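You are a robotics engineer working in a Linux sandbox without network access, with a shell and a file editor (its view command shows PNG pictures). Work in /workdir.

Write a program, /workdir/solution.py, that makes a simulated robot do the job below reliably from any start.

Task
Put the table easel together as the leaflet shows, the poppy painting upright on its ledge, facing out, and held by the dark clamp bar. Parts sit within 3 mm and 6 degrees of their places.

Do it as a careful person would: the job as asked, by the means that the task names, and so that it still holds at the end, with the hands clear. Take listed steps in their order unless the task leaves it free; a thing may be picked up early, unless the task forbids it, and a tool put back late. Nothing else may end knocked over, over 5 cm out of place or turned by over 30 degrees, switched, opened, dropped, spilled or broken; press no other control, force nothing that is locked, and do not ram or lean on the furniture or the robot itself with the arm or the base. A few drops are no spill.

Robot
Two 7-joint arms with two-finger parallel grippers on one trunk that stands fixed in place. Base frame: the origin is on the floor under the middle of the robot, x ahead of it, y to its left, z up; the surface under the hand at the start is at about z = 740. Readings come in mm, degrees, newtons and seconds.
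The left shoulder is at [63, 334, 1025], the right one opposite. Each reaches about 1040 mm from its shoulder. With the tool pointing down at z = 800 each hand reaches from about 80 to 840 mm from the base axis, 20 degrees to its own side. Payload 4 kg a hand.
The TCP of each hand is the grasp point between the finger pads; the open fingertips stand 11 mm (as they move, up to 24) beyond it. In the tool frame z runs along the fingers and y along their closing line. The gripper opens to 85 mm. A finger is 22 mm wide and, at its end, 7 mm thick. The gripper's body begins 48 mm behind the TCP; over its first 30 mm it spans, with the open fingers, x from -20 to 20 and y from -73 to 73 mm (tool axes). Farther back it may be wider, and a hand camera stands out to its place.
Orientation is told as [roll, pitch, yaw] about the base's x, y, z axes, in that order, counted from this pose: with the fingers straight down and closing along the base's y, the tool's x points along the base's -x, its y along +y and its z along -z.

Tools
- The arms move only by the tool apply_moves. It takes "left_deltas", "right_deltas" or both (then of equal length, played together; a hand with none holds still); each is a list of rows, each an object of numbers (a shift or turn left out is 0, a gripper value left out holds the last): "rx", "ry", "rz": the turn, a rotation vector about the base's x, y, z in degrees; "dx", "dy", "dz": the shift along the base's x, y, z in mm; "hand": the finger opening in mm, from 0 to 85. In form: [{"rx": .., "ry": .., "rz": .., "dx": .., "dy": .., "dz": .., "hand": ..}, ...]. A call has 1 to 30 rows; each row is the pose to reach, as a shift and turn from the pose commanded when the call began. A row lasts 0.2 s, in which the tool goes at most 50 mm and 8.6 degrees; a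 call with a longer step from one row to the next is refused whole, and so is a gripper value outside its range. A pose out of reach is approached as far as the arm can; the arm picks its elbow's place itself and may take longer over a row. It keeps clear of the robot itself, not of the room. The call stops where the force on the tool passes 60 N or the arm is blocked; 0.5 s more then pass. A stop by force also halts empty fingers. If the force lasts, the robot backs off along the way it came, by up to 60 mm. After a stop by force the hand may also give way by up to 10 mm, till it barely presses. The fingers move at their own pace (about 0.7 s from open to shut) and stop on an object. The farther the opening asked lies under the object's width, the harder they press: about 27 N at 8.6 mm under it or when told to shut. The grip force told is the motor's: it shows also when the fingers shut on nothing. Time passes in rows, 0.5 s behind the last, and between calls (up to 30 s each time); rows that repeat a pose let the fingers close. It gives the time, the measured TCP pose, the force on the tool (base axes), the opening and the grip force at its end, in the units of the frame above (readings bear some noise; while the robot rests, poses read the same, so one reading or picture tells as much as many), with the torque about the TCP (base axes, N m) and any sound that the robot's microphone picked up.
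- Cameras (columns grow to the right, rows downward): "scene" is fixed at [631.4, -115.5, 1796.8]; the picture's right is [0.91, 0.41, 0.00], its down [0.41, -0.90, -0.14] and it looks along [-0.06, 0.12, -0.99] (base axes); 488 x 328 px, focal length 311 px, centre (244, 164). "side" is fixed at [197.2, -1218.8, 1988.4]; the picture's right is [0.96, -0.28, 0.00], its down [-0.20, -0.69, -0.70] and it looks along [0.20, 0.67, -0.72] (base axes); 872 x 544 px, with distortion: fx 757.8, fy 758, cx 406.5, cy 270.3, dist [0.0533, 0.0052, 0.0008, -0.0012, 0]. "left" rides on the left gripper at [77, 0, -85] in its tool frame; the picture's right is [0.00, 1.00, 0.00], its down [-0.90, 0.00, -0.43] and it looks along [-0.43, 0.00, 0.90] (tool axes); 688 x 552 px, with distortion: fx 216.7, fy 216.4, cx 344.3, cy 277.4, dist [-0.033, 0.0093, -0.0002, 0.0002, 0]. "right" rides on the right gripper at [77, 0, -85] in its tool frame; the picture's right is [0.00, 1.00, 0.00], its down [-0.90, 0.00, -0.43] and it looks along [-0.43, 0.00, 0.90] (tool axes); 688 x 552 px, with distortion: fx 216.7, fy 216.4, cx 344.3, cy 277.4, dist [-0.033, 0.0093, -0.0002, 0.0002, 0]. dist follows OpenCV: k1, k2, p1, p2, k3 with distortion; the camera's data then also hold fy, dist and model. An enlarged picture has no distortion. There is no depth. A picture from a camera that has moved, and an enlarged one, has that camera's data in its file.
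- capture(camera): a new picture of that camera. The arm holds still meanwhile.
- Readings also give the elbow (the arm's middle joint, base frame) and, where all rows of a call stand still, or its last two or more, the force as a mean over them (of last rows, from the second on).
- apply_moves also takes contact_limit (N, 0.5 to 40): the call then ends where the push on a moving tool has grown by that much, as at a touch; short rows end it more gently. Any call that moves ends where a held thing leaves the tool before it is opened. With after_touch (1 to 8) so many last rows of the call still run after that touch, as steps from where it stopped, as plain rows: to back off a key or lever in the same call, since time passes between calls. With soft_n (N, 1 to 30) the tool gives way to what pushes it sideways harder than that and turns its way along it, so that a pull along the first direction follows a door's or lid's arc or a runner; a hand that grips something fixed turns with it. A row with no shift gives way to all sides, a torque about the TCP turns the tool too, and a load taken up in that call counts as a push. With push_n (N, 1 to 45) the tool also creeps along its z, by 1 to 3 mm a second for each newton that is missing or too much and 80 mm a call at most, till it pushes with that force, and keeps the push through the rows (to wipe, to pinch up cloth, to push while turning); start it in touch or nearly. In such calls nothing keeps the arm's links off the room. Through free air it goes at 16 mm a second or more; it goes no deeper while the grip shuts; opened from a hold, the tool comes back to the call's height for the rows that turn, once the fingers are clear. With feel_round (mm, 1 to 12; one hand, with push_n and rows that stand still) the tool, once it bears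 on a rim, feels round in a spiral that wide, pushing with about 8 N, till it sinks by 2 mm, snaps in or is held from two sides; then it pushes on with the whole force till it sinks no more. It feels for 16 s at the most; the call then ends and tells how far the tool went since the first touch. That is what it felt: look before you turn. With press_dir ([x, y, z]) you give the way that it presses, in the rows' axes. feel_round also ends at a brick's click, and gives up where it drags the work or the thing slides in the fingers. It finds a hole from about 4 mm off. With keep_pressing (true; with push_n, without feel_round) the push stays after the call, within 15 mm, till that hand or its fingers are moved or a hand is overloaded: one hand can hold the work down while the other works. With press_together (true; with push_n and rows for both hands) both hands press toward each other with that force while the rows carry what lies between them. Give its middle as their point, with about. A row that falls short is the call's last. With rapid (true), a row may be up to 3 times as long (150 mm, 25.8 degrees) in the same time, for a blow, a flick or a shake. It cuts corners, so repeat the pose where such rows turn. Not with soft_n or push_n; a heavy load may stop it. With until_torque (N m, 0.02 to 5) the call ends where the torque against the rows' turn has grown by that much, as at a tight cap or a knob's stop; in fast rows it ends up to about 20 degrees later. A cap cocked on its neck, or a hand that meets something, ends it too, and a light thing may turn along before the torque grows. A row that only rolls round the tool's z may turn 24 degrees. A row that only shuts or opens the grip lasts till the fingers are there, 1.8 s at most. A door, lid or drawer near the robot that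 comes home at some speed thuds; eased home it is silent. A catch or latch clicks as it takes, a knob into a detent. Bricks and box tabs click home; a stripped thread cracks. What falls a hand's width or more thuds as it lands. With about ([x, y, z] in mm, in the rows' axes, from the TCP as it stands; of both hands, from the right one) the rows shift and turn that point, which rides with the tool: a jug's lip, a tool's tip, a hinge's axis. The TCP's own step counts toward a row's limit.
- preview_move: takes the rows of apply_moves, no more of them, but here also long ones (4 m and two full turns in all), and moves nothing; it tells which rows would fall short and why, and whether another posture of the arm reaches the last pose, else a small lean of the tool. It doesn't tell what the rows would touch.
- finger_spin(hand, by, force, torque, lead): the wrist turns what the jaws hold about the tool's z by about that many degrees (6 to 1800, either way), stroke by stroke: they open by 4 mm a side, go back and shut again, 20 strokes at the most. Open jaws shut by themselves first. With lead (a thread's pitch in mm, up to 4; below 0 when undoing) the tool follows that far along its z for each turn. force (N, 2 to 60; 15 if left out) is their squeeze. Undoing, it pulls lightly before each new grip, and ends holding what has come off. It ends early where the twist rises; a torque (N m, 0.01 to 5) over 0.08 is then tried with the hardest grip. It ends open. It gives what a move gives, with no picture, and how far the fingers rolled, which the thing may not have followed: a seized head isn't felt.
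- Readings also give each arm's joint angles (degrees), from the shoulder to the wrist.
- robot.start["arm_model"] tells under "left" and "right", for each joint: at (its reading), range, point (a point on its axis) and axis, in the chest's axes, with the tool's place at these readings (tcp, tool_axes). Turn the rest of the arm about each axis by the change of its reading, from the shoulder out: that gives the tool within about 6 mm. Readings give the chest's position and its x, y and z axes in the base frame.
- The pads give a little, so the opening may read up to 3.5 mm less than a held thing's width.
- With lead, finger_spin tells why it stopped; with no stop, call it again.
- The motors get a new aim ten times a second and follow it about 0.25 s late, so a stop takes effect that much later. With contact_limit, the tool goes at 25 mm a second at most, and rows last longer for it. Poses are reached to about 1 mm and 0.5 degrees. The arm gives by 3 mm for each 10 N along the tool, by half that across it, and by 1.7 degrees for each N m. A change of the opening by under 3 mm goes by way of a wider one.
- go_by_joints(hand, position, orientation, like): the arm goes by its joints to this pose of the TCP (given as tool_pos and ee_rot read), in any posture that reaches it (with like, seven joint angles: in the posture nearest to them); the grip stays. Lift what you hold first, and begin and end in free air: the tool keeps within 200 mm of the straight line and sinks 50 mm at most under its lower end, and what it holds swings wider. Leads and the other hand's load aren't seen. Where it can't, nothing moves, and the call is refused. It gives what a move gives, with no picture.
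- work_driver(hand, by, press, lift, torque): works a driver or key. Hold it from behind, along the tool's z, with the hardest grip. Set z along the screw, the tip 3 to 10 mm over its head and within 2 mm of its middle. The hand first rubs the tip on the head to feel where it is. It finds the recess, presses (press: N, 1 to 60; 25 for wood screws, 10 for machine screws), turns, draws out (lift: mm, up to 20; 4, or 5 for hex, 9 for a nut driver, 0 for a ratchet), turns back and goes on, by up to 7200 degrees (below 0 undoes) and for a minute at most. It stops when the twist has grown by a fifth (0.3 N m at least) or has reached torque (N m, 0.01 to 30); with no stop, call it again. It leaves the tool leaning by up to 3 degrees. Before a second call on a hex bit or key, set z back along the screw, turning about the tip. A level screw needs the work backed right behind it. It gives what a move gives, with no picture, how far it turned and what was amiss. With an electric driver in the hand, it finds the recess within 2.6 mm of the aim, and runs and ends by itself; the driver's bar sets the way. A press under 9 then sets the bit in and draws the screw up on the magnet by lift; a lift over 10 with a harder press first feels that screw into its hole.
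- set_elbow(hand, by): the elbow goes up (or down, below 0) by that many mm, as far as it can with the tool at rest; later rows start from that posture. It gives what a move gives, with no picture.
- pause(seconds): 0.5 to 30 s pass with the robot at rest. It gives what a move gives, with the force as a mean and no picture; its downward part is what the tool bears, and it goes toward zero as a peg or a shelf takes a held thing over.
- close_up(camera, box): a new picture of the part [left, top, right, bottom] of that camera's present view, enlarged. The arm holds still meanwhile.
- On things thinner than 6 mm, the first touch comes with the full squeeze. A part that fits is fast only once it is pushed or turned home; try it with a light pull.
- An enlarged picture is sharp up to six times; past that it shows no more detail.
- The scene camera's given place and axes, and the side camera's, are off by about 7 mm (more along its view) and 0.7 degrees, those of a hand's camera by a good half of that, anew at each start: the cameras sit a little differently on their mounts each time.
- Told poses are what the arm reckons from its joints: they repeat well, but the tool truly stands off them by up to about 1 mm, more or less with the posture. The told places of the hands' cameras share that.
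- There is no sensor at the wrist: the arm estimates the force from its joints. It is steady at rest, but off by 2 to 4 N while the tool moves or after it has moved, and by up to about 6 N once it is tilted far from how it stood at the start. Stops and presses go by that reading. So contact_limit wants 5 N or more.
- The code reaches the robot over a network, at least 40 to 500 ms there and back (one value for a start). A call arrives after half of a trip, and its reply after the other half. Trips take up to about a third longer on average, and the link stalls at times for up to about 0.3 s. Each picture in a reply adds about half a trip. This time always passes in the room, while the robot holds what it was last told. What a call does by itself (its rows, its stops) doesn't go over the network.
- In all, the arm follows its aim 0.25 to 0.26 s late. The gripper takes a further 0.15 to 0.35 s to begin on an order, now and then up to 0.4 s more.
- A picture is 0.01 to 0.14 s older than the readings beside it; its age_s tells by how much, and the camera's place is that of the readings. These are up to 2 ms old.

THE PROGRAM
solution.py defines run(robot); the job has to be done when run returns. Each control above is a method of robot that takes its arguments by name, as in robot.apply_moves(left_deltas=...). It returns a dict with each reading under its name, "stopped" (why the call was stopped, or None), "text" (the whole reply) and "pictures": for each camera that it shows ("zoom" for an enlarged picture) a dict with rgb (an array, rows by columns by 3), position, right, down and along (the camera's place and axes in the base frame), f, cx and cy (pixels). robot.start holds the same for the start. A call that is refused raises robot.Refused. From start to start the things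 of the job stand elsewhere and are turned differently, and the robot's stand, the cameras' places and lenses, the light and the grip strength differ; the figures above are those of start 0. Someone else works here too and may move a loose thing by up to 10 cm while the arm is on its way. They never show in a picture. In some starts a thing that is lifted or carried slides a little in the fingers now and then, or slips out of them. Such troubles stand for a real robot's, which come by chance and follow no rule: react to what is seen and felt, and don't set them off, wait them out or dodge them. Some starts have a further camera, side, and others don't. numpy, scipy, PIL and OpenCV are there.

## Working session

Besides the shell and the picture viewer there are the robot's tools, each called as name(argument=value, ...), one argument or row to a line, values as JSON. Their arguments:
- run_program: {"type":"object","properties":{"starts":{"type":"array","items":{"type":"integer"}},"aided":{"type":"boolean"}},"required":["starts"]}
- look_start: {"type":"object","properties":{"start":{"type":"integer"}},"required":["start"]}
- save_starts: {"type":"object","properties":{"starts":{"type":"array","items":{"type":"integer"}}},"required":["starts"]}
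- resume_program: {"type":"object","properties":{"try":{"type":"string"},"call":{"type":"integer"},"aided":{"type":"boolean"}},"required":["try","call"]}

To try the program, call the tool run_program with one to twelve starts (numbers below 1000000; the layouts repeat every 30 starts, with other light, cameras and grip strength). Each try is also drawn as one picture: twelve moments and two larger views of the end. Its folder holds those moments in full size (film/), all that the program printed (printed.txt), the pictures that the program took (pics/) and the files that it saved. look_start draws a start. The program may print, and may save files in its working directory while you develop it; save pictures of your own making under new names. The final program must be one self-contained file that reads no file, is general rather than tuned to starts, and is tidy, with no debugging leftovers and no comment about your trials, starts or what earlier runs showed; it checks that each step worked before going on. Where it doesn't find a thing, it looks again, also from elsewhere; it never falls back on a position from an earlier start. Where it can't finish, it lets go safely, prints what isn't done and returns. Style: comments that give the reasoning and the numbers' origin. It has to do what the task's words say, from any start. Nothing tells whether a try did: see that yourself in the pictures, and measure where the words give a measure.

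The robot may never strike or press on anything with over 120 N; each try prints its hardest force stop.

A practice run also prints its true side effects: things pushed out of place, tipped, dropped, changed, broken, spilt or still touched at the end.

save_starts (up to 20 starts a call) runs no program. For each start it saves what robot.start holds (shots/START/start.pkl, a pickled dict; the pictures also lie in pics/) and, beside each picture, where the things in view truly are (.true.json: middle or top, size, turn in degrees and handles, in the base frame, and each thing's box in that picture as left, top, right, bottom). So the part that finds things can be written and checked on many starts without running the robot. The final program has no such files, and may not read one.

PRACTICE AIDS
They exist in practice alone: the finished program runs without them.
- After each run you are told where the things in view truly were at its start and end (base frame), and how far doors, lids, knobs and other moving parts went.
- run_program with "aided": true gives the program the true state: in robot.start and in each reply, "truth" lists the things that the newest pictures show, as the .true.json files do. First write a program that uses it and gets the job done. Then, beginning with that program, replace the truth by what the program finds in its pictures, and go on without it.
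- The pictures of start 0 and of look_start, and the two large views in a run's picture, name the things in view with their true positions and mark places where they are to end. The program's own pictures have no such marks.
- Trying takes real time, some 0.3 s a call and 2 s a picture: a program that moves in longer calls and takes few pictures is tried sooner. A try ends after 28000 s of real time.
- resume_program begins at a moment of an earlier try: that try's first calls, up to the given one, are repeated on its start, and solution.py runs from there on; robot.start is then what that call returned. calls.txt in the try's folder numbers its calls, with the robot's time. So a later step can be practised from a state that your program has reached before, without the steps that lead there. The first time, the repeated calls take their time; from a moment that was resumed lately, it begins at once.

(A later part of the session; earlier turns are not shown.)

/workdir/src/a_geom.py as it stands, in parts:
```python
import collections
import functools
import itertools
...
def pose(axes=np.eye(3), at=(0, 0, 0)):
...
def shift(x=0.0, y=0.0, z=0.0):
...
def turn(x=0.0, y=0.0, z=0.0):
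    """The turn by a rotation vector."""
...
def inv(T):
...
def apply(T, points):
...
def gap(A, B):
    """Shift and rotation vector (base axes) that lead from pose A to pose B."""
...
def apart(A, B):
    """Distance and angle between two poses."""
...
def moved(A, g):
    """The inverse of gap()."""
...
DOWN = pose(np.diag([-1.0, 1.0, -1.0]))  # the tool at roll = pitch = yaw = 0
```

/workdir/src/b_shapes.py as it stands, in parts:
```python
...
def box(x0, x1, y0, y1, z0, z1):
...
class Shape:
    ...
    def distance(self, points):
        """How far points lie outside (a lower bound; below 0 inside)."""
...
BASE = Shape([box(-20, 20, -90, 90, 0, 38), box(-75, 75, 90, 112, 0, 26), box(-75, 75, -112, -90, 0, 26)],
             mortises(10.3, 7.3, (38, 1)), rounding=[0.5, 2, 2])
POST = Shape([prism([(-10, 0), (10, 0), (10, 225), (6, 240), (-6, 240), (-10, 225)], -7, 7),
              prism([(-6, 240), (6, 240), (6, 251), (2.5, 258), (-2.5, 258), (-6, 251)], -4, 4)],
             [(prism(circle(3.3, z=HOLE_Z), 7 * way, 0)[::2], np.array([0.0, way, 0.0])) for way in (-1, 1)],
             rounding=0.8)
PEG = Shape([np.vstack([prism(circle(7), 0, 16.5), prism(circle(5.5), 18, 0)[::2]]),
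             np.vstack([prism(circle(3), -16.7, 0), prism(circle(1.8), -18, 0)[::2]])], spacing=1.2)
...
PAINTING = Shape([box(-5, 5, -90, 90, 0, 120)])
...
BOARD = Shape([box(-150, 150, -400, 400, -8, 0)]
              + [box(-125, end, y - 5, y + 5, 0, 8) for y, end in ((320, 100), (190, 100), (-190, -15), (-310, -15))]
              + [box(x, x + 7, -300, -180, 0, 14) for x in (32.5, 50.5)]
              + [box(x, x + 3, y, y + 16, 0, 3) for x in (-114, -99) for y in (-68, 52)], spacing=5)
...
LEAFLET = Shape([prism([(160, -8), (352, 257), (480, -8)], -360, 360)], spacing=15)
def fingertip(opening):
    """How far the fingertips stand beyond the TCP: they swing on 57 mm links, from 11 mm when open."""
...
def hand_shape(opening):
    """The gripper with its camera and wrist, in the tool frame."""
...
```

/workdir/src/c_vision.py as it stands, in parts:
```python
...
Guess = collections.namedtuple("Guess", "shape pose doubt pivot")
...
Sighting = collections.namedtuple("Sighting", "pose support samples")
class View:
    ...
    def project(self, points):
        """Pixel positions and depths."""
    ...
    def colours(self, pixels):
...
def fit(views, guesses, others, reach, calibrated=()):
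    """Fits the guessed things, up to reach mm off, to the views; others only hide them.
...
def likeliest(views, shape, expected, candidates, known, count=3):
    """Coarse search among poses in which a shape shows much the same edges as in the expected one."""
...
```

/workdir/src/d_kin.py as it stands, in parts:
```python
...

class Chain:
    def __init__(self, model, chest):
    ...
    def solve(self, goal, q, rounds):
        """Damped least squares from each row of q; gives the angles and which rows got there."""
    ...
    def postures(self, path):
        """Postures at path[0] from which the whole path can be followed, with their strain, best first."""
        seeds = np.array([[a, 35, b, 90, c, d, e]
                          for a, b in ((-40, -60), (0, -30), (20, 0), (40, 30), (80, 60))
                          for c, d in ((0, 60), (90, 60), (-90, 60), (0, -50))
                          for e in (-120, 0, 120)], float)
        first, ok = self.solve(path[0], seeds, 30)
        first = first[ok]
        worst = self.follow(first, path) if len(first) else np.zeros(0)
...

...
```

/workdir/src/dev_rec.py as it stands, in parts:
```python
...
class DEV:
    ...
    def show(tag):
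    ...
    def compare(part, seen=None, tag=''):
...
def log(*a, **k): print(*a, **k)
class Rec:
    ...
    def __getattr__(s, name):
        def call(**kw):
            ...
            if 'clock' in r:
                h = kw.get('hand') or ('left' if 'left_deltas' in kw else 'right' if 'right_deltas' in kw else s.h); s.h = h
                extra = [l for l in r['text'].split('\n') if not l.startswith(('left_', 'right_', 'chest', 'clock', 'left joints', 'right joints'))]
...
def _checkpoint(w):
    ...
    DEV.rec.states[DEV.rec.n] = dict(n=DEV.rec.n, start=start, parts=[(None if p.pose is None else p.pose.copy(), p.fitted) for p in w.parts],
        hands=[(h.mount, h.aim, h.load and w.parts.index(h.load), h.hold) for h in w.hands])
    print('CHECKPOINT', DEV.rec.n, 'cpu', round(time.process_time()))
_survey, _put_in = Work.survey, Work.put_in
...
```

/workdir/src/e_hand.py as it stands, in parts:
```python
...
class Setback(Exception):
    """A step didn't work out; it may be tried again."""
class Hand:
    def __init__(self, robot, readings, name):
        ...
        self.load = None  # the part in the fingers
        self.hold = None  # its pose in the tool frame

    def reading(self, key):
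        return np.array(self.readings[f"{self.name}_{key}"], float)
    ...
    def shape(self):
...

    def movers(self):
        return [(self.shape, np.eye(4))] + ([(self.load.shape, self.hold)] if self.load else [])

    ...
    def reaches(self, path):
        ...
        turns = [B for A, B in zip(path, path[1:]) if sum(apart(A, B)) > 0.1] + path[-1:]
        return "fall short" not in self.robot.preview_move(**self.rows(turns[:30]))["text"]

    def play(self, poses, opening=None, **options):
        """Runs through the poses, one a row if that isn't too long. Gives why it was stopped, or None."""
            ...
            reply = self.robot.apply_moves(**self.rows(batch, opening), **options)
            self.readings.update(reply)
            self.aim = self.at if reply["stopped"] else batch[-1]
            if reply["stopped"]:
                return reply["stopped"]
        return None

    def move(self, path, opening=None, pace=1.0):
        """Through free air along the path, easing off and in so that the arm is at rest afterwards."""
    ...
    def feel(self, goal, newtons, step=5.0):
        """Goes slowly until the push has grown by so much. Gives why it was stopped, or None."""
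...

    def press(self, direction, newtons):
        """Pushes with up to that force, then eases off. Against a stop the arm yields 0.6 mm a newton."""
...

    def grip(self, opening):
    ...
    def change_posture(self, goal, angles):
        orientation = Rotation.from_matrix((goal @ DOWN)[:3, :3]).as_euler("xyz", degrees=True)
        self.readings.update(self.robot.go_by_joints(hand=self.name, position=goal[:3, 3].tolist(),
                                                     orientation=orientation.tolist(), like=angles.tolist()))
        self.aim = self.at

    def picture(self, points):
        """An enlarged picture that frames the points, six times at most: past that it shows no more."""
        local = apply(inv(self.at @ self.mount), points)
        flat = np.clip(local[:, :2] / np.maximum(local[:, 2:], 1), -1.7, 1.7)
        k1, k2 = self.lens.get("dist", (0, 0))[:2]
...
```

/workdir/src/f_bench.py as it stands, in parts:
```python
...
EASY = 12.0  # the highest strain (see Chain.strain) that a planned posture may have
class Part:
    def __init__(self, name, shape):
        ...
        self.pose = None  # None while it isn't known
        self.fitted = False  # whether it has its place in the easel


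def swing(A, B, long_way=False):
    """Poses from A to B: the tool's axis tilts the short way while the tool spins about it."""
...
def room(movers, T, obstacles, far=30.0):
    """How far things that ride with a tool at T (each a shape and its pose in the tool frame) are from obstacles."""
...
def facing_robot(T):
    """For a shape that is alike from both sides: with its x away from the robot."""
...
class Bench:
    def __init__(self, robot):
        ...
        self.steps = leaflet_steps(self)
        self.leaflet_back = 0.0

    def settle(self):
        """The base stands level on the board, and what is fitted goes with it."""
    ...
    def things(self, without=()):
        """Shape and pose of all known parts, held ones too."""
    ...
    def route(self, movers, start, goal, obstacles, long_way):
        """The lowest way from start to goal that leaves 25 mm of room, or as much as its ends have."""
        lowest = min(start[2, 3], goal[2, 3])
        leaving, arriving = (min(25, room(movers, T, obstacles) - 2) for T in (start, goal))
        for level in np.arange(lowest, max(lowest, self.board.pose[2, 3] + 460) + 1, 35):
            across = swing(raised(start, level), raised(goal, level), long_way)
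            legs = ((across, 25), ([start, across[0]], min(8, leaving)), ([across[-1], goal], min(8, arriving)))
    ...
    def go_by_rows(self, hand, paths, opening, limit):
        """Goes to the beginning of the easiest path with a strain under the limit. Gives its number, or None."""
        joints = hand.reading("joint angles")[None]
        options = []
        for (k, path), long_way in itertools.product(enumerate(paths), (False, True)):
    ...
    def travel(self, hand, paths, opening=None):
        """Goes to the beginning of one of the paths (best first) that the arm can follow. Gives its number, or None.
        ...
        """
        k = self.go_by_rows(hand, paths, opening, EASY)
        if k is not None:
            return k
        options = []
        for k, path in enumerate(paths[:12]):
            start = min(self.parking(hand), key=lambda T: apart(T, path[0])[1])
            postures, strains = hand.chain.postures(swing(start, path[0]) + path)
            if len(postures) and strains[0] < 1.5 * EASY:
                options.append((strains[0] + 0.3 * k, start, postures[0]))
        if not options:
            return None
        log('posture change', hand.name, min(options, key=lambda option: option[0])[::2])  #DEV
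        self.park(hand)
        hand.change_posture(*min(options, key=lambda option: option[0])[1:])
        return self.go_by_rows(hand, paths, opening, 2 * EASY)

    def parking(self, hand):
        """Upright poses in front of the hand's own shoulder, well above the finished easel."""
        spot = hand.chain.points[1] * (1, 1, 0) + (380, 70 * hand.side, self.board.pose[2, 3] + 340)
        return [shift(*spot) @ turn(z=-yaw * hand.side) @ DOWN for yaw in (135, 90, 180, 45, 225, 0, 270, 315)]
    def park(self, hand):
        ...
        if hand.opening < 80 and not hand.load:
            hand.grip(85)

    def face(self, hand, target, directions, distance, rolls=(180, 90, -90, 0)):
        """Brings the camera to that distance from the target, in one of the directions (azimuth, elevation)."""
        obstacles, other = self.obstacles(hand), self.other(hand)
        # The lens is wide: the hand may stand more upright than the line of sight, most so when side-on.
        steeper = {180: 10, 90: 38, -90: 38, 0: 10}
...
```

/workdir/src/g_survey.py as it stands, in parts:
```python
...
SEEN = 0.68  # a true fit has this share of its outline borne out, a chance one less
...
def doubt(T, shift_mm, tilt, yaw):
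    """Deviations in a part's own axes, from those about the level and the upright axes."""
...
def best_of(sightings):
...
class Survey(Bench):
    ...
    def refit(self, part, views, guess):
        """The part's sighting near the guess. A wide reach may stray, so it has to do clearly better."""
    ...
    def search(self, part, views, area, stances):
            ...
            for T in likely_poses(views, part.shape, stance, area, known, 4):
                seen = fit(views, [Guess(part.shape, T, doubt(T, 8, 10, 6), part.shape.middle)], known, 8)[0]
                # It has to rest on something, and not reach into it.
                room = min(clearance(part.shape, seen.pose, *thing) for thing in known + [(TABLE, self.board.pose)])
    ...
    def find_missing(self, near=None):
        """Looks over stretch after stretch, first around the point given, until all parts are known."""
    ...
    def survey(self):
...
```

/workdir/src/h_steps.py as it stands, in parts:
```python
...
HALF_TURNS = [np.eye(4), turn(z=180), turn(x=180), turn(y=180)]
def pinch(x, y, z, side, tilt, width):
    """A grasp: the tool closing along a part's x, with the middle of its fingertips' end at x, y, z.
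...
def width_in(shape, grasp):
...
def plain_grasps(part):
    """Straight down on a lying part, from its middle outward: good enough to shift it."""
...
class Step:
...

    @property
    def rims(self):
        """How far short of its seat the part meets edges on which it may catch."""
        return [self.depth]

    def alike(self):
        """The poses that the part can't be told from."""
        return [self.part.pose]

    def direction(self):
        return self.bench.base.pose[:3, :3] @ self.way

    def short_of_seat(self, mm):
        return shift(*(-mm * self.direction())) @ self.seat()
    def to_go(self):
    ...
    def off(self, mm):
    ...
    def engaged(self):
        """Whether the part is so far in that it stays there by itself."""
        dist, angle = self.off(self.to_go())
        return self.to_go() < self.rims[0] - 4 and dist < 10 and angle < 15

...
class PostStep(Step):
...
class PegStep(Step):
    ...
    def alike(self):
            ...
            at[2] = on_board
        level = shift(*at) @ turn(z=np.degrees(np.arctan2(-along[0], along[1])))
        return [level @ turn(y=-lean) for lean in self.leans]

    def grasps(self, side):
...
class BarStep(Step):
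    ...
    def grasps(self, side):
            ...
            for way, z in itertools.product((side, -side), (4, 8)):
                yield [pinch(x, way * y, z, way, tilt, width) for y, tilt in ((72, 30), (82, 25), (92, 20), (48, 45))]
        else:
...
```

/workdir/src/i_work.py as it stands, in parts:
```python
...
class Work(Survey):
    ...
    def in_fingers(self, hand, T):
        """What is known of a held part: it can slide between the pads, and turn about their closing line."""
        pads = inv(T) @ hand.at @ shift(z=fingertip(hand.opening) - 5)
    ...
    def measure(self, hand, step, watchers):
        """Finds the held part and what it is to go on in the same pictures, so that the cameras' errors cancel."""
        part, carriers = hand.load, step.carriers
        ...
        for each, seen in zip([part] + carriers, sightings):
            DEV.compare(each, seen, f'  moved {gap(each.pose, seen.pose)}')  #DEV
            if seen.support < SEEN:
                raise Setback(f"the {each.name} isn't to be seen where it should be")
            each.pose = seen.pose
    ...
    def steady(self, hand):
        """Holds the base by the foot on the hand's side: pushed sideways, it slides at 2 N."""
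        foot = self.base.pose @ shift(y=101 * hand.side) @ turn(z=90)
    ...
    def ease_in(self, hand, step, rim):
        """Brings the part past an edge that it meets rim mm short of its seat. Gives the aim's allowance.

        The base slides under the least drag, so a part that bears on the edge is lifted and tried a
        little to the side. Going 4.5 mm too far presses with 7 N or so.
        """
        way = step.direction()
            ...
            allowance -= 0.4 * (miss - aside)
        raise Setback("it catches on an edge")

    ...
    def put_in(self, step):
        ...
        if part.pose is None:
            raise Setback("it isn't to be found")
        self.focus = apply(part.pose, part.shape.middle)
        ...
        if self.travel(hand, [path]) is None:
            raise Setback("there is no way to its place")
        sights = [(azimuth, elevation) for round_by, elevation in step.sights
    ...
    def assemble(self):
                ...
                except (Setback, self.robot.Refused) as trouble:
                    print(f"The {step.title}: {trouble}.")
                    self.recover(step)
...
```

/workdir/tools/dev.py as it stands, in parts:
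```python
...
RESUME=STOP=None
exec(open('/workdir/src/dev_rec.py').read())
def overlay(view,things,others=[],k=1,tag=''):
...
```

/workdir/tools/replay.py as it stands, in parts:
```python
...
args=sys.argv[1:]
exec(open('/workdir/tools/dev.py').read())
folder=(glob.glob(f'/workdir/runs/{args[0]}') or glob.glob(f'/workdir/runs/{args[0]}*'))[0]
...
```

```bash
cd /workdir && sed -i 's/((72, 30), (82, 25), (92, 20), (48, 45))/((72, 30), (60, 30), (82, 25), (92, 20))/' src/h_steps.py && rm src/i_work.py && cat > src/i_handling.py <<'E'
# ---------------------------------------------------------------------------
# Taking parts up and setting them down
# ---------------------------------------------------------------------------

LIFT = 45.0  # mm straight up, clear of the other parts


def finger_room(obstacles, opening, *poses):
    return min(room([(hand_shape(opening), np.eye(4))], T, obstacles, 5) for T in poses)


def way_in(obstacles, T, width):
    """The widest opening with which the fingers get round a part to the pose T, and their room; or None."""
    shut = finger_room(obstacles, width, T)
    for spare in (14, 9, 5) if shut > 0.5 else ():
        opened = finger_room(obstacles, width + spare, T, T @ shift(z=-20))
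        if opened > 0.5:
            return width + spare, min(shut, opened)
    return None


class Handling(Survey):
    def holds(self, hand, step):
        """Ways to take the step's part that are clear here and on the way in: its pose, the grasp, the opening."""
        part = step.part
        obstacles = self.obstacles(hand, [part])
        poses = [part.pose] if step.engaged() else step.alike()
        for grasps in step.grasps(hand.side):
            options = []
            for (rank, grasp), P in itertools.product(enumerate(grasps), poses):
                width = width_in(part.shape, grasp)
                entry = (P @ grasp)[2, 2] < -0.55 and way_in(obstacles, P @ grasp, width)
                if entry:
                    way = [step.short_of_seat(mm) @ grasp for mm in np.linspace(0, step.depth + step.hover, 4)]
                    there = min(finger_room(obstacles, width, *way), finger_room(obstacles, width + 10, way[0]))
                    opening, here = entry
                    if there > 0.3:
                        options.append((min(here, 2) + there / 2 + opening / 6 - rank / 10, P, grasp, opening))
            for option in sorted(options, key=lambda option: -option[0])[:6]:
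                yield option[1:]

    def take(self, hand, part, grasp, opening):
        """From just before the grasp: goes in by feel and shuts the fingers."""
        T, width = part.pose @ grasp, width_in(part.shape, grasp)
        hand.move([T @ shift(z=-45)], opening)
        if not hand.feel_to(T):
            raise Setback("the fingers met something on their way")
        hand.grip(0)
        if abs(hand.opening - width) > 2.5:
            raise Setback(f"the fingers shut to {hand.opening:.0f} mm, not {width}")
        hand.load, hand.hold = part, inv(grasp)

    def lay(self, hand, P):
        """Sets the held part down by feel and lets go. It may settle otherwise than meant, so it is to be found anew."""
        part, T = hand.load, P @ inv(hand.hold)
        if self.travel(hand, [[shift(z=LIFT) @ T, T]]) is None:
            raise Setback("there is no way to set it down")
        hand.feel_to(T)
        self.withdraw(hand)
        self.lose(part)

    def set_aside(self, hand, step):
        """Shifts the step's part, held wherever it is free, to the nearest place that leaves room for its grasp."""
        part, start = step.part, step.alike()[0] if step.part.shape is not PEG else step.level()
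        obstacles = self.obstacles(hand, [part])
        goal = None
        for mm, angle in itertools.product((12, 20, 35), range(0, 360, 45)):
            offset = apply(turn(z=angle), (mm, 0, 0))
            part.pose = shift(*0.7 * offset) @ start  # the rest is to spare
            if room([(part.shape, np.eye(4))], shift(*offset[:2], 3) @ start, obstacles) > 0.5:
                if next(self.holds(hand, step), None):
                    goal = shift(*offset) @ start
                    break
        part.pose = start
        log('aside', goal is not None and gap(start, goal))  #DEV
        for grasp in plain_grasps(part) if goal is not None else ():
            T, width = start @ grasp, width_in(part.shape, grasp)
            entry = way_in(obstacles, T, width)
            if entry and entry[0] > width + 5 and way_in(obstacles, goal @ grasp, width):
                if self.travel(hand, [[T @ shift(z=-60), T]], entry[0]) is not None:
                    self.take(hand, part, grasp, entry[0])
                    hand.move([shift(z=LIFT) @ hand.aim], pace=0.3)
                    self.lay(hand, goal)
                    return True
        return False

    def approach(self, hand, step):
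        """Goes to just before a grasp from which the arm can do the whole step. Gives that hold, or None."""
        obstacles = self.obstacles(hand, [step.part])
        for P, grasp, opening in self.holds(hand, step):
            T = P @ grasp
            movers = [(hand_shape(width_in(step.part.shape, grasp)), np.eye(4)), (step.part.shape, inv(grasp))]
            before, seated = (step.short_of_seat(mm) @ grasp for mm in (step.depth + step.hover, 0))
            carries = [[T]] if step.engaged() else [self.route(movers, shift(z=LIFT) @ T, before, obstacles, long_way)
                                                    for long_way in (False, True)]
            paths = [[T @ shift(z=-60), T] + carry + [seated, seated @ shift(z=-60)] for carry in carries if carry]
            log('grasp', step.title, opening, 'carries', len(paths))  #DEV
            if self.travel(hand, paths, opening) is not None:
                return P, grasp, opening
        return None

    def pick(self, hand, step):
        part = step.part
        hold = self.approach(hand, step)
        if hold is None:
            # The leaflet's room is a cautious guess, but where the part lies it can't be.
            farthest = apply(inv(self.board.pose) @ part.pose, part.shape.corners)[:, 0].max()
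            self.leaflet_back = max(0, farthest + 25 - LEAFLET.corners[:, 0].min())
            hold = self.approach(hand, step) if self.leaflet_back else None
        if hold is None:
            raise Setback("it had to be set aside first" if self.set_aside(hand, step) else "no grasp is free")
        P, grasp, opening = hold
        views = [self.view(hand, apply(P, part.shape.corners), 15)]
        seen = self.refit(part, views, Guess(part.shape, P, doubt(P, 0.7, 0.5, 2), part.shape.middle))
        DEV.show('pick')  #DEV
        DEV.compare(part, seen, 'pick')  #DEV
        if seen.support < SEEN:
            self.lose(part)
            raise Setback("it no longer lies where it was seen")
        part.pose = seen.pose
        if step.engaged():
            self.take(hand, part, grasp, opening)
        else:
            part.pose = part.origin = min(step.alike(), key=lambda Q: sum(apart(P, Q)))
            self.take(hand, part, grasp, opening)
            hand.move([shift(z=LIFT) @ hand.aim], pace=0.3)

    def withdraw(self, hand):
        """Lets go of what the fingers are shut on, and backs away if they are near anything."""
        if hand.reading("gripper_force") > 5 and hand.opening > 3:
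            hand.grip(min(85, hand.opening + 10))
        self.things()
        hand.load = None
        if room(hand.movers(), hand.at, self.obstacles(hand)) < 20:
            hand.move([hand.aim @ shift(z=-60)], pace=0.4)


E
cat > src/j_work.py <<'E'
# ---------------------------------------------------------------------------
# Fitting parts, checking them, and getting over setbacks
# ---------------------------------------------------------------------------

TRIES = 8  # at one step
# How a part may have slid between the pads (tool axes): turned about their closing line, and shifted.
SLIDES = np.array([shift(x, 0, z) @ turned for turned in (turn(y=angle) for angle in range(-30, 31))
                   for x in range(-8, 9, 2) for z in range(-6, 15, 2)])


def shows_poppies(view, T):
    """Whether the front of a painting at T has blooms, redder than its canvas, above its middle. Its back is plain."""
    y, z = np.meshgrid(np.arange(-70, 71, 2), np.arange(25, 106, 2))
    rgb = view.colours(view.project(apply(T, np.dstack([np.full(y.shape, -5), y, z])))[0])
    redness = (rgb[..., 0] - rgb[..., 1]) / (rgb[..., 0] + rgb[..., 1] + 20)
    blooms = redness > np.median(redness) + 0.06
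    log('poppies', blooms.mean(), z[blooms].mean() if blooms.any() else None)  #DEV
    return blooms.mean() > 0.02 and z[blooms].mean() > PAINTING.middle[2]


class Work(Handling):
    def standing(self, part):
        """What is known of a part of the easel before another look at it: each has some play."""
        if part is self.base:
            return Guess(BASE, part.pose, [2, 2, 0.1, *LEVEL, 1], BASE.middle)
        if part.shape is POST:
            return Guess(POST, part.pose, [1, 1, 0.1, 0.7, 0.7, 1], np.zeros(3))
        return Guess(part.shape, part.pose, [2] * 6, np.zeros(3))

    def in_fingers(self, hand, T):
        """What is known of a held part: it can slide between the pads, and turn about their closing line."""
        pads = inv(T) @ hand.pads
        closing = np.abs(pads[:3, 1]) > 0.7
        return Guess(hand.load.shape, T, np.r_[np.where(closing, 1, 4), np.where(closing, 5, 1)], pads[:3, 3])

    def measure(self, hand, step, watchers):
        """Finds the held part and what it is to go on in the same pictures, so that the cameras' errors cancel."""
        part, carriers, expected = hand.load, step.carriers, hand.at @ hand.hold
        views = [self.view(each, step.mouths(), 35) for each in watchers]
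        views.append(self.view(watchers[-1], np.vstack([step.mouths(), apply(expected, part.shape.corners)]), 70))
        known = self.things([part])
        held = self.refit(part, views, self.in_fingers(hand, expected))
        if held.support < SURE:
            slid = likeliest(views, part.shape, expected, hand.pads @ SLIDES @ inv(hand.pads) @ expected, known)
            held = best_of([held] + [fit(views, [self.in_fingers(hand, T)], known, 2)[0] for T in slid])
        guesses = [self.in_fingers(hand, held.pose)] + [self.standing(carrier) for carrier in carriers]
        sightings = fit(views, guesses, self.things([part] + carriers), 4)
        DEV.show('measure')  #DEV
        for each, seen in zip([part] + carriers, sightings):
            DEV.compare(each, seen, f'  moved {gap(each.pose, seen.pose)}')  #DEV
            if seen.support > SEEN:
                each.pose = seen.pose
            elif each is part or seen.samples > 60:
                raise Setback(f"the {each.name} isn't to be seen where it should be")
        log('  rel', gap(step.seat(), part.pose))  #DEV
        hand.hold = inv(hand.at) @ part.pose

    def steady(self, hand):
        """Holds the base by the foot on the hand's side: pushed sideways, it slides at 2 N."""
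        foot = self.base.pose @ shift(y=101 * hand.side) @ turn(z=90)
        obstacles = self.obstacles(hand)
        grips = [foot @ pinch(0, 58 * end, 12, end, tilt, 22) for end in (1, -1) for tilt in (25, 15)]
        grips = [T for T in grips if finger_room(obstacles, 45, T) > 4]
        k = self.travel(hand, [[T @ shift(z=-50), T] for T in grips], 45)
        if k is None:
            return False
        if not hand.feel_to(grips[k]):
            raise Setback("the steadying hand met something")
        hand.grip(0)
        return True

    def watch(self, hand, step):
        """Brings the other hand to where it sees the joint. Gives the hands whose cameras do."""
        other = self.other(hand)
        sights = [(azimuth, elevation) for round_by, elevation in step.sights
                  for azimuth in (180 + round_by * hand.side, -round_by * hand.side)]
        if step.part.shape is PEG and self.steady(other):
            return [hand, other]
        return [hand, other] if self.face(other, step.mouths().mean(0) + (0, 0, 10), sights, 220) else [hand]

    def ease_in(self, hand, step, rim, watchers):
        """Brings the part past an edge that it meets rim mm short of its seat. Gives the aim's allowance.

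        The base slides under the least drag, so a part that bears on the edge is lifted, looked at
        again and tried a little to the side. Going 4.5 mm too far presses with 7 N or so.
        """
        way = step.direction()
        across = np.array([self.base.pose[:3, 0], np.cross(way, self.base.pose[:3, 0])])
        # Friction leaves the arm some tenths of a mm off its aim, alike in like moves.
        allowance = gap(hand.at @ hand.hold, hand.aim @ hand.hold)
        for k, aside in enumerate(step.asides):
            allowance[:3] -= allowance[:3] @ way * way
            aside = np.r_[aside @ across, 0, 0, 0]
            hand.play([moved(step.short_of_seat(rim + mm), allowance + aside) @ inv(hand.hold)
                       for mm in (4, 2, 0.5, -1, -2.5, -4.5, -4.5)])
            miss = gap(step.short_of_seat(rim), hand.at @ hand.hold)
            log('  peck', k, aside[:3], miss)  #DEV
            if miss[:3] @ way > 1.8:
                return allowance + aside
            allowance -= 0.4 * (miss - aside)
            hand.play([shift(*(-mm * way)) @ hand.aim for mm in (4, 9, 9)])
            if k % 5 == 1:
                self.measure(hand, step, watchers)
        raise Setback("it catches on an edge")

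    def insert(self, hand, step, watchers):
        allowance = np.zeros(6)
        for rim in [rim for rim in step.rims if rim < step.to_go() + 2]:
            hand.feel_to(moved(step.short_of_seat(rim + 4), allowance) @ inv(hand.hold))
            allowance = self.ease_in(hand, step, rim, watchers)
        hand.feel_to(moved(step.short_of_seat(-1), allowance) @ inv(hand.hold))
        hand.press(step.direction(), step.push)

    def inspect(self, step, views):
        """Looks for the step's part, let go, in its place or on the way there, and notes whether it is home."""
        part = step.part
        around = [self.base] + [carrier for carrier in step.carriers if carrier is not self.base]
        known = self.things([part])
        seen = fit(views, [Guess(part.shape, step.seat(), [2] * 6, np.zeros(3))], known, 4)[0]
        if seen.support < SURE:
            way = [step.short_of_seat(mm) @ turn(x=roll) for mm in np.arange(0, step.depth, 2) for roll in range(-4, 5)]
            stuck = best_of(fit(views, [Guess(part.shape, T, [2] * 6, np.zeros(3))], known, 4)[0]
                            for T in likeliest(views, part.shape, step.seat(), way, known))
            seen = stuck if stuck.support > seen.support + 0.03 else seen
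        part.pose = seen.pose
        sightings = fit(views, [self.standing(each) for each in [part] + around], self.things([part] + around), 4)
        DEV.show('verify')  #DEV
        for each, seen in zip([part] + around, sightings):
            DEV.compare(each, seen, 'verify')  #DEV
            if seen.support > SEEN:
                each.pose = seen.pose
        log('INSPECT', step.title, DEV.rec.n, gap(step.seat(), part.pose), step.off(0))  #DEV
        if sightings[0].support > SEEN:
            part.fitted = step.seated()
        elif not part.fitted or sightings[0].samples > 100:  # what hardly shows any more stays as last seen
            part.fitted, part.pose = False, None
        self.settle()

    def check_easel(self, current=None):
        """Looks the easel over from the front: what has been fitted, and the current step's part."""
        hand = next(hand for hand in self.hands if not hand.load)
        self.park(self.other(hand))
        whole = apply(self.base.pose, box(-60, 40, -112, 112, 0, 262))
        views = []
        for side in (1, -1):
            sights = [(180 + round_by * side, elevation) for elevation in (25, 35, 50) for round_by in (40, 55, 20)]
            if self.face(hand, whole.mean(0), sights, 290):
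                views.append(self.view(hand, whole, 20))
        seen = self.refit(self.base, views, self.standing(self.base))
        if seen.support < SEEN:
            raise Setback("the easel isn't to be seen where it stood")
        self.base.pose = seen.pose
        self.settle()
        for step in self.steps:
            if step.part.fitted or step is current:
                self.inspect(step, views)
        if self.painting.fitted and not any(shows_poppies(view, self.painting.pose) for view in views):
            raise Setback("the poppies don't show upright from the front")

    def find_front(self, hand):
        """The painting's shape is alike from both sides: a look at one tells which it is."""
        for T in (facing_robot(self.painting.pose) @ half for half in HALF_TURNS[:2]):
            ahead = np.degrees(np.arctan2(-T[1, 0], -T[0, 0]))
            sights = [(ahead + round_by, elevation) for elevation in (45, 55) for round_by in (0, 30, -30)]
            if self.face(hand, apply(T, PAINTING.middle), sights, 260):
                view = self.view(hand, apply(T, PAINTING.corners), 20)
                seen = self.refit(self.painting, [view], Guess(PAINTING, T, [1] * 6, PAINTING.middle))
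                DEV.show('front')  #DEV
                if seen.support < SEEN:
                    break
                if shows_poppies(view, seen.pose):
                    self.painting.pose = T
                    return
        self.lose(self.painting)
        raise Setback("its poppies aren't to be seen")

    def put_in(self, step):
        part = step.part
        if part.pose is None or self.base.pose is None:
            raise Setback("it isn't to be found")
        hand = next((each for each in self.hands if each.load), None)
        if hand is None:
            hand = self.hands[int((step.side or (inv(self.base.pose) @ part.pose)[1, 3]) > 0)]
            self.park(self.other(hand))
            if part is self.painting and not step.engaged():
                self.find_front(hand)
            self.pick(hand, step)
        engaged = step.engaged()
        way = [step.short_of_seat(mm) for mm in (step.depth + step.hover, step.depth, 5)]
        if not engaged and self.travel(hand, [[T @ inv(hand.hold) for T in way]]) is None:
            raise Setback("there is no way to its place")
        self.leaflet_back = 0
        watchers = self.watch(hand, step)
        self.measure(hand, step, watchers)
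        if not engaged:
            if finger_room(self.obstacles(hand), round(hand.opening), *(T @ inv(hand.hold) for T in way)) < 0:
                raise Setback("it has slid too far in the fingers")
            hand.move([step.short_of_seat(step.depth + 6) @ inv(hand.hold)], pace=0.2)
            self.measure(hand, step, watchers)
        self.insert(hand, step, watchers)
        self.measure(hand, step, watchers)
        if not step.engaged():
            raise Setback("it didn't go in")
        for each in watchers:
            self.withdraw(each)
        places = np.vstack([apply(T, part.shape.corners) for T in (step.seat(), part.pose)])
        self.focus = places.mean(0)
        self.inspect(step, [self.view(each, places, 60) for each in watchers])
        if not part.fitted:
            raise Setback("it isn't home")

    def free_hands(self, step, keep):
        """Backs the hands off. A part that is still held loose is put back where it came from, unless it is kept."""
        for hand in sorted(self.hands, key=lambda hand: hand.load is not None):
            part = hand.load
            self.things()
            if part is None or hand.has_lost_load() or step.engaged():
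                self.withdraw(hand)
                if part:
                    self.lose(part)
                continue
            if step.off(step.to_go())[0] < 30 and step.to_go() < step.depth + step.hover - 5:
                hand.move([shift(*(step.to_go() - step.depth - step.hover) * step.direction()) @ hand.at], pace=0.2)
            if not keep:
                self.park(self.other(hand))
                self.lay(hand, part.origin)

    def recover(self, step, keep):
        """Finds out anew how things stand, and whether a part that got away is in the easel or on the table."""
        self.free_hands(step, keep)
        if self.base.pose is not None and step.part.pose is None:
            if np.linalg.norm(apply(inv(self.base.pose), self.focus)[:2]) < 120:
                self.check_easel(step)
        if not step.part.fitted and (step.part.pose is None or self.base.pose is None or not step.engaged()):
            self.find_missing(self.focus if step.part.pose is None else apply(step.part.pose, step.part.shape.middle))

    def assemble(self):
        self.survey()
        setbacks, unsure = collections.Counter(), False
        while True:
            waiting = [step for step in self.steps if not step.part.fitted]
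            step = self.step = (waiting or self.steps[-1:])[0]
            try:
                if unsure:
                    self.recover(step, keep=setbacks[step] % 2)  # every other time with a new grasp
                elif waiting:
                    self.put_in(step)
                else:
                    self.check_easel()
                    if all(step.part.fitted for step in self.steps):
                        return
                unsure = False
            except (Setback, self.robot.Refused) as trouble:
                print(f"The {step.title}: {trouble}.")
                setbacks[step] += 1
                unsure = True
                if setbacks[step] == TRIES:
                    raise Setback(f"{TRIES} tries at the {step.title} came to nothing") from trouble

    def stand_back(self):
        """Lets go of everything and takes the hands away, as far as each can."""
        if self.step:
            with contextlib.suppress(Setback, self.robot.Refused):
                self.free_hands(self.step, keep=False)
        for hand in self.hands:
            with contextlib.suppress(Setback, self.robot.Refused):
                self.park(hand)


def run(robot):
    work = Work(robot)
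    try:
        work.assemble()
        print("The easel is together, and all its parts were seen in their places.")
    except (Setback, robot.Refused) as trouble:
        undone = [step.title for step in work.steps if not step.part.fitted] or ["the last check"]
        print(f"Not done: {', '.join(undone)} ({trouble}).")
    work.stand_back()
E
python3 - <<'E'
def sub(p,a,b):
    s=open(p).read(); assert s.count(a)==1,(p,a,s.count(a)); open(p,'w').write(s.replace(a,b))
sub('src/a_geom.py','import functools','import contextlib\nimport functools')
sub('src/d_kin.py','for c, d in ((0, 60), (90, 60), (-90, 60), (0, -50))\n                          for e in (-120, 0, 120)]','for c in (-120, 0, 120)]')
sub('src/d_kin.py','[a, 35, b, 90, c, d, e]','[a, 35, b, 90, 0, 70, c]')
sub('src/d_kin.py','first = first[ok]','first = first[ok & ~wound_up(first)]')
sub('src/d_kin.py','class Chain:','''def wound_up(q):
    """Which rows of joint angles have the shoulder or the wrist turned over, as they get by degrees in long use."""
    return (np.abs(q[:, 0]) > 90) | (np.abs(q[:, 2]) > 110) | (np.abs(q[:, 4]) > 90) | (q[:, 5] < 0)


class Chain:''')
sub('src/e_hand.py','''    def movers(self):''','''    @property
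    def joints(self):
        return self.reading("joint angles")[None]

    @property
    def pads(self):
        """The tool's pose, moved to where the fingertips bear on a part."""
        return self.at @ shift(z=fingertip(self.opening) - 5)

    def has_lost_load(self):
        return self.load is not None and self.opening < width_in(self.load.shape, inv(self.hold)) - 7

    def movers(self):''')
sub('src/e_hand.py','''            if reply["stopped"]:
                return reply["stopped"]''','''            if self.has_lost_load():
                raise Setback("it slipped out of the fingers")
            if reply["stopped"]:
                return reply["stopped"]''')
sub('src/e_hand.py','''    def press(self''','''    def feel_to(self, goal):
        """Gives whether it got there. The force reading alone may stop it, so it sets off up to three times."""
        for _ in range(3):
            dist, angle = apart(self.at, goal)
            if dist > 3 or angle > 1.5:
                self.feel(goal, 10)
        return apart(self.at, goal)[0] < 3

    def press(self''')
sub('src/e_hand.py','''        self.readings.update(self.robot.go_by_joints(hand=self.name, position=goal[:3, 3].tolist(),
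                                                     orientation=orientation.tolist(), like=angles.tolist()))
        self.aim = self.at
''','''        try:
            self.readings.update(self.robot.go_by_joints(hand=self.name, position=goal[:3, 3].tolist(),
                                                         orientation=orientation.tolist(), like=angles.tolist()))
        except self.robot.Refused:
            return False
        self.aim = self.at
        return True
''')
sub('src/f_bench.py','''        joints = hand.reading("joint angles")[None]
        options = []''','''        joints, options = hand.joints, []''')
s=open('src/f_bench.py').read()
old=s[s.index("        k = self.go_by_rows(hand, paths, opening, EASY)"):s.index("    def parking(self")]
sub('src/f_bench.py',old,'''        k = self.go_by_rows(hand, paths, opening, EASY)
        if k is not None:
            return k
        options = []
        for k, path in enumerate(paths[:12]):
            start = min(self.parking(hand), key=lambda T: apart(T, path[0])[1])
            options += [(strain + 0.3 * k, start, posture)
                        for posture, strain in zip(*hand.chain.postures(swing(start, path[0]) + path))
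                        if strain < 1.5 * EASY]
        for _, start, posture in sorted(options, key=lambda option: option[0])[:3]:
            log('posture change', hand.name, _, posture)  #DEV
            self.park(hand)
            if hand.change_posture(start, posture):
                k = self.go_by_rows(hand, paths, opening, 2 * EASY)
                if k is not None:
                    return k
        return None

''')
sub('src/f_bench.py','''            hand.grip(85)
''','''            hand.grip(85)
        if wound_up(hand.joints)[0]:
            for posture in hand.chain.postures(spots[:1])[0][:3]:
                if hand.change_posture(spots[0], posture):
                    break
''')
sub('src/f_bench.py','''        self.leaflet_back = 0.0
''','''        self.step = None  # the one in hand
        self.focus = None  # where a part was last lost
        self.leaflet_back = 0.0  # how much of the leaflet's room is known to be free

    def lose(self, part):
        self.focus, part.pose = apply(part.pose, part.shape.middle), None
''')
sub('src/f_bench.py','''        self.fitted = False  # whether it has its place in the easel
''','''        self.fitted = False  # whether it has its place in the easel
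        self.origin = None  # the pose from which it was last picked up
''')
sub('src/g_survey.py','''LEVEL = ''','''SURE = 0.93  # with this share there is no need to look for a better one
LEVEL = ''')
E
```

```text
(no output)
```

```bash
cd /workdir && cat > tools/sub.py <<'E'
def sub(p,a,b):
    p='/workdir/src/'+p; s=open(p).read(); assert s.count(a)==1,(p,a,s.count(a)); open(p,'w').write(s.replace(a,b))
def span(p,a,z,b):
    s=open('/workdir/src/'+p).read(); i=s.index(a); sub(p,s[i:s.index(z,i)],b)
E
python3 - <<'E'
exec(open('tools/sub.py').read())
span('e_hand.py','    def has_lost_load','    def movers','''    def has_lost_load(self):
        return self.load is not None and self.opening < self.width - 4  # the pads give by up to 3.5 mm

    def note(self, reply):
        self.readings.update(reply)
        if self.load:
            self.load.pose = self.at @ self.hold

''')
sub('e_hand.py','''            self.readings.update(reply)
            self.aim''','''            self.note(reply)
            self.aim''')
sub('e_hand.py','''            self.readings.update(self.robot.go_by_joints(hand=self.name, position=goal[:3, 3].tolist(),
                                                         orientation''','''            self.note(self.robot.go_by_joints(hand=self.name, position=goal[:3, 3].tolist(),
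                                              orientation''')
sub('e_hand.py','''        self.hold = None  # its pose in the tool frame
''','''        self.hold = None  # its pose in the tool frame
        self.width = None  # what the fingers shut to on it
''')
span('e_hand.py','''            dist, angle = apart(self.at, goal)
            if dist > 3''','    def press','''            if not self.feel(goal, 10):
                break
        return apart(self.at, goal)[0] < 2.5

''')
sub('f_bench.py','''        for hand in self.hands:
            if hand.load:
                hand.load.pose = hand.at @ hand.hold
''','')
sub('f_bench.py','''        self.step = None  # the one in hand
''','')
sub('f_bench.py','''        lowest = min(start[2, 3], goal[2, 3])
''','''        lowest = min(start[2, 3], goal[2, 3])
        if self.focus is not None and any(part.pose is None for part in self.parts):
            lowest = max(lowest, self.board.pose[2, 3] + 300)  # over whatever got lost, wherever it is
''')
sub('f_bench.py','''part.shape.middle), None
''','''part.shape.middle), None
        self.settle()
''')
sub('i_handling.py','hand.load, hand.hold = part, inv(grasp)','hand.load, hand.hold, hand.width = part, inv(grasp), hand.opening')
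sub('i_handling.py','step.alike()[0] if step.part.shape is not PEG else step.level()','step.lying()')
sub('i_handling.py','''        self.things()
''','')
sub('i_handling.py','''        part = step.part
        hold = self.approach''','''        part, self.leaflet_back = step.part, 0
        hold = self.approach''')
sub('h_steps.py','''    def alike(self):
        """The poses''','''    def lying(self):
        return self.part.pose

    def alike(self):
        """The poses''')
sub('h_steps.py','''    def alike(self):
        # Any side of it may be up. The highlight''','''    def lying(self):
        # The highlight''')
sub('h_steps.py','''        level = shift(*at) @ turn(z=np.degrees(np.arctan2(-along[0], along[1])))
        return [level @ turn(y=-lean) for lean in self.leans]
''','''        return shift(*at) @ turn(z=np.degrees(np.arctan2(-along[0], along[1])))

    def alike(self):
        return [self.lying() @ turn(y=-lean) for lean in self.leans]
''')
sub('h_steps.py','''        dist, angle = self.off(self.to_go())
''','''        if any(each.pose is None for each in [self.part, *self.carriers]):
            return False
        dist, angle = self.off(self.to_go())
''')
sub('j_work.py','''            hand.feel_to(moved(step.short_of_seat(rim + 4), allowance) @ inv(hand.hold))
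''','''            if step.to_go() > rim + 8:
                hand.feel_to(moved(step.short_of_seat(rim + 4), allowance) @ inv(hand.hold))
''')
sub('j_work.py','''            raise Setback("the easel isn't to be seen where it stood")''','''            self.lose(self.base)
            raise Setback("the easel isn't to be seen where it stood")''')
sub('j_work.py','''        hand = next((each for each in self.hands if each.load), None)
        if hand is None:
''','''        hand = next((each for each in self.hands if each.load is part), None)
        if hand is None:
            self.free_hands(keep=False)
''')
span('j_work.py','    def free_hands','    def assemble','''    def free_hands(self, keep):
        """Backs the hands off. A part that is still held loose is put back where it came from, unless it is kept."""
        for hand in sorted(self.hands, key=lambda hand: hand.load is not None):
            step = next((step for step in self.steps if step.part is hand.load), None)
            if hand.has_lost_load():
                self.withdraw(hand)
                self.lose(step.part)
            elif step is None or step.engaged():
                self.withdraw(hand)
            else:
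                inside = step.depth + step.hover - step.to_go() if self.base.pose is not None else 0
                if inside > 5 and step.off(step.to_go())[0] < 30:
                    hand.move([shift(*-inside * step.direction()) @ hand.at], pace=0.2)
                if not keep:
                    self.park(self.other(hand))
                    self.lay(hand, step.part.origin)

    def recover(self, step, keep):
        """Finds out anew how things stand: in the easel if the trouble was there, and on the table."""
        part = step.part
        self.free_hands(keep)
        where = self.focus if part.pose is None else apply(part.pose, part.shape.middle)
        if self.base.pose is not None and where is not None and not part.fitted:
            if np.linalg.norm((where - self.base.pose[:3, 3])[:2]) < 105:
                self.check_easel(None if any(hand.load for hand in self.hands) else step)
        if self.base.pose is None or not (part.fitted or step.engaged()):
            self.find_missing(where)

''')
sub('j_work.py','step = self.step = (','step = (')
sub('j_work.py','''        if self.step:
            with contextlib.suppress(Setback, self.robot.Refused):
                self.free_hands(self.step, keep=False)
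''','''        with contextlib.suppress(Setback, self.robot.Refused):
            self.free_hands(keep=False)
''')
sub('g_survey.py','''                seen = fit(views, [Guess(part.shape, T, doubt(T, 8, 10, 6), part.shape.middle)], known, 8)[0]
''','''                part.pose = T
                self.settle()  # what is fitted on the base hides some of it
                seen = fit(views, [Guess(part.shape, T, doubt(T, 8, 10, 6), part.shape.middle)], self.things([part]), 8)[0]
''')
sub('dev_rec.py','h.load and w.parts.index(h.load), h.hold)','h.load and w.parts.index(h.load), h.hold)')
E
cat > tools/fake.py <<'E'
# planning-only rehearsal with a kinematic stand-in for the robot: fake.py layouts...
exec(open('/workdir/tools/dev.py').read())
VERB='-v' in sys.argv
if not VERB: log=lambda *a,**k:(NOTES.append(a[0][:7]+':'+str(a[1])[:1]) if a[0] in('posture change','aside') else None)
DEV.compare=lambda *a,**k:None
def rest(shape,c,yaw,B):
    best=None
    pts=shape.cloud-shape.middle
    for rx in np.arange(-8,8.1,1):
        for ry in np.arange(-30,31,2):
            R=turn(z=yaw)@turn(rx,ry,0); p=apply(R,pts)+np.r_[c[:2],0]-B[:3,3]*(1,1,0)
            h=np.full(len(p),-8.0)
            for s in BOARD.solids:
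                m=((p[:,:2]>s.min(0)[:2])&(p[:,:2]<s.max(0)[:2])).all(1); h[m]=np.maximum(h[m],s[:,2].max())
            z=(h-p[:,2]).max()
            if best is None or z<best[0]-1e-6: best=(z,R)
    return shift(c[0],c[1],B[2,3]+best[0])@best[1]@shift(*-shape.middle)
class Fake:
    class Refused(Exception): pass
    def __init__(s,n):
        s.start=pickle.load(open(f'/workdir/shots/{n%30}/start.pkl','rb')); s.t=0; s.calls=0; s.minroom=99; s.maxstrain=0
    def state(s,h,T,q,o=None):
        r={f'{h.name}_tool_pos':T[:3,3],f'{h.name}_ee_rot':Rotation.from_matrix((T@DOWN)[:3,:3]).as_euler('xyz',degrees=True),f'{h.name}_joint angles':q[0],'stopped':None}
        if o is not None:
            w=0
            if o==0:
                for p in s.w.parts[1:]:
                    if p.pose is None: continue
                    ys=np.arange(-42,42.1,.25); pts=np.array([(x,y,z) for x in (-10,-5,0,5,10) for z in (fingertip(h.opening-10)-.3,fingertip(h.opening)-6) for y in ys])
                    m=p.shape.distance(apply(inv(p.pose)@T,pts))<0
                    if m.any(): w=max(w,np.ptp(pts[m,1]))
            r[f'{h.name}_opening']=o or w; r[f'{h.name}_gripper_force']=0 if o else 25
        if VERB: print('  ',h.name[0],T[:3,3].round(),r[f'{h.name}_ee_rot'].round(),q[0].round(),r.get(f'{h.name}_opening',''))
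        return r
    def go(s,kw):
        h=s.w.hands['left_deltas' in kw]; rows=kw[h.name+'_deltas']; q=h.joints; good=True; last=np.zeros(6); st=0
        for r in rows:
            g=np.array([r[k] for k in('dx','dy','dz','rx','ry','rz')]); n=int(1+max(np.linalg.norm((g-last)[:3])/50,np.linalg.norm((g-last)[3:])/9))
            for i in range(1,n+1):
                T=moved(h.aim,last+(g-last)*i/n); q,ok=h.chain.solve(T,q,4); good&=ok[0]; st=max(st,h.chain.strain(q)[0])
            last=g
        return h,T,q,good,rows,st
    def apply_moves(s,**kw):
        h,T,q,good,rows,st=s.go(kw); s.t+=len(rows)*.2+1; s.calls+=1; s.maxstrain=max(s.maxstrain,st)
        if not good: NOTES.append('SHORT')
        return s.state(h,T,q,rows[-1].get('hand'))
    def preview_move(s,**kw): return {'text':'' if s.go(kw)[3] else 'fall short'}
    def go_by_joints(s,hand,position,orientation,like):
        h=s.w.hands[hand=='left']; s.t+=6; NOTES.append('gbj')
        return s.state(h,pose(Rotation.from_euler('xyz',orientation,degrees=True).as_matrix(),position)@DOWN,np.array([like]))
def fit(views,guesses,*a): return [Sighting(g.pose,1.0,500) for g in guesses]
def shows_poppies(*a): return True
class V: hand=None
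class W(Work):
    def view(s,*a): return V
    def find_base(s,v): s.base.pose=s.true[s.base]
    def lose(s,p): s.true[p]=p.pose; Work.lose(s,p)
    def review(s,v): s.board.pose=s.true[s.board]
    def search(s,p,*a): return Sighting(s.true[p],1,500)
    def face(s,*a):
        r=Work.face(s,*a)
        if not r and s.painting.pose is not None: NOTES.append('NOFACE')
        return r
    def steady(s,h):
        r=Work.steady(s,h)
        if not r: NOTES.append('NOSTEADY')
        return r
    def put_in(s,step): NOTES.append('|'+''.join(x[:2] for x in step.title.split())); _put_in(s,step)
    def survey(s): _survey(s)
class R: n=0
DEV.rec=R
for n in [int(a) for a in sys.argv[1:] if a.isdigit()]:
    NOTES=[]; f=Fake(n); w=f.w=W(f); t=truth(n); t0=time.time()
    get=lambda name:[x for x in t if x['name'].endswith(name)][0]
    E=shift(*get('base')['centre'][:2],748); B=shift(-5)@E
    w.true={w.base:E,w.board:B,w.painting:E@shift(40,-240)}
    for k,sd in enumerate((1,-1)):
        w.true[w.posts[k]]=E@shift(-105,125*sd,15)@turn(x=-90*sd); w.true[w.pegs[k]]=E@shift(-110,51*sd,7)@turn(z=90-90*sd)
    for p in (w.ledge,w.clamp,w.rail):
        x=get(p.name); w.true[p]=rest(p.shape,np.array(x['centre']),x['yaw']+90,B)
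    if os.environ.get('TWEAK'): exec(os.environ['TWEAK'])
    try: w.assemble(); res='ok'
    except Setback as e: res=f'FAIL {e}'
    except Exception: traceback.print_exc(); res='CRASH'
    w.stand_back()
    print(n,res,f't={f.t:.0f} calls={f.calls} strain={f.maxstrain:.1f} cpu={time.time()-t0:.0f}',' '.join(NOTES),flush=True)
E
export OMP_NUM_THREADS=1 OPENBLAS_NUM_THREADS=1; (python3 tools/fake.py 3 8 > /tmp/f1.txt 2>&1 &  python3 tools/fake.py 10 15 >/tmp/f2.txt 2>&1; wait); cat /tmp/f1.txt /tmp/f2.txt
```

```text
3 ok t=532 calls=177 strain=7.7 cpu=21 |lepo |ripo |lepe |ripe |le |pa posture:r gbj gbj |clba |tora
The left post: it had to be set aside first.
The painting: it had to be set aside first.
The painting: it had to be set aside first.
The painting: it had to be set aside first.
The painting: it had to be set aside first.
The painting: it had to be set aside first.
The painting: it had to be set aside first.
The painting: it had to be set aside first.
The painting: the right arm finds no way back.
8 FAIL 8 tries at the painting came to nothing t=608 calls=216 strain=12.1 cpu=39 |lepo aside:[ |lepo |ripo |lepe |ripe |le |pa aside:[ |pa aside:[ |pa aside:[ |pa aside:[ posture:r gbj |pa aside:[ |pa aside:[ |pa aside:[ posture:r
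10 ok t=566 calls=181 strain=10.0 cpu=27 |lepo |ripo |lepe posture:l gbj posture:l gbj posture:l gbj |ripe |le |pa posture:r gbj |clba |tora
The left post: it had to be set aside first.
15 ok t=574 calls=190 strain=13.0 cpu=24 |lepo aside:[ |lepo posture:l gbj |ripo |lepe |ripe |le |pa posture:r gbj gbj |clba |tora
```

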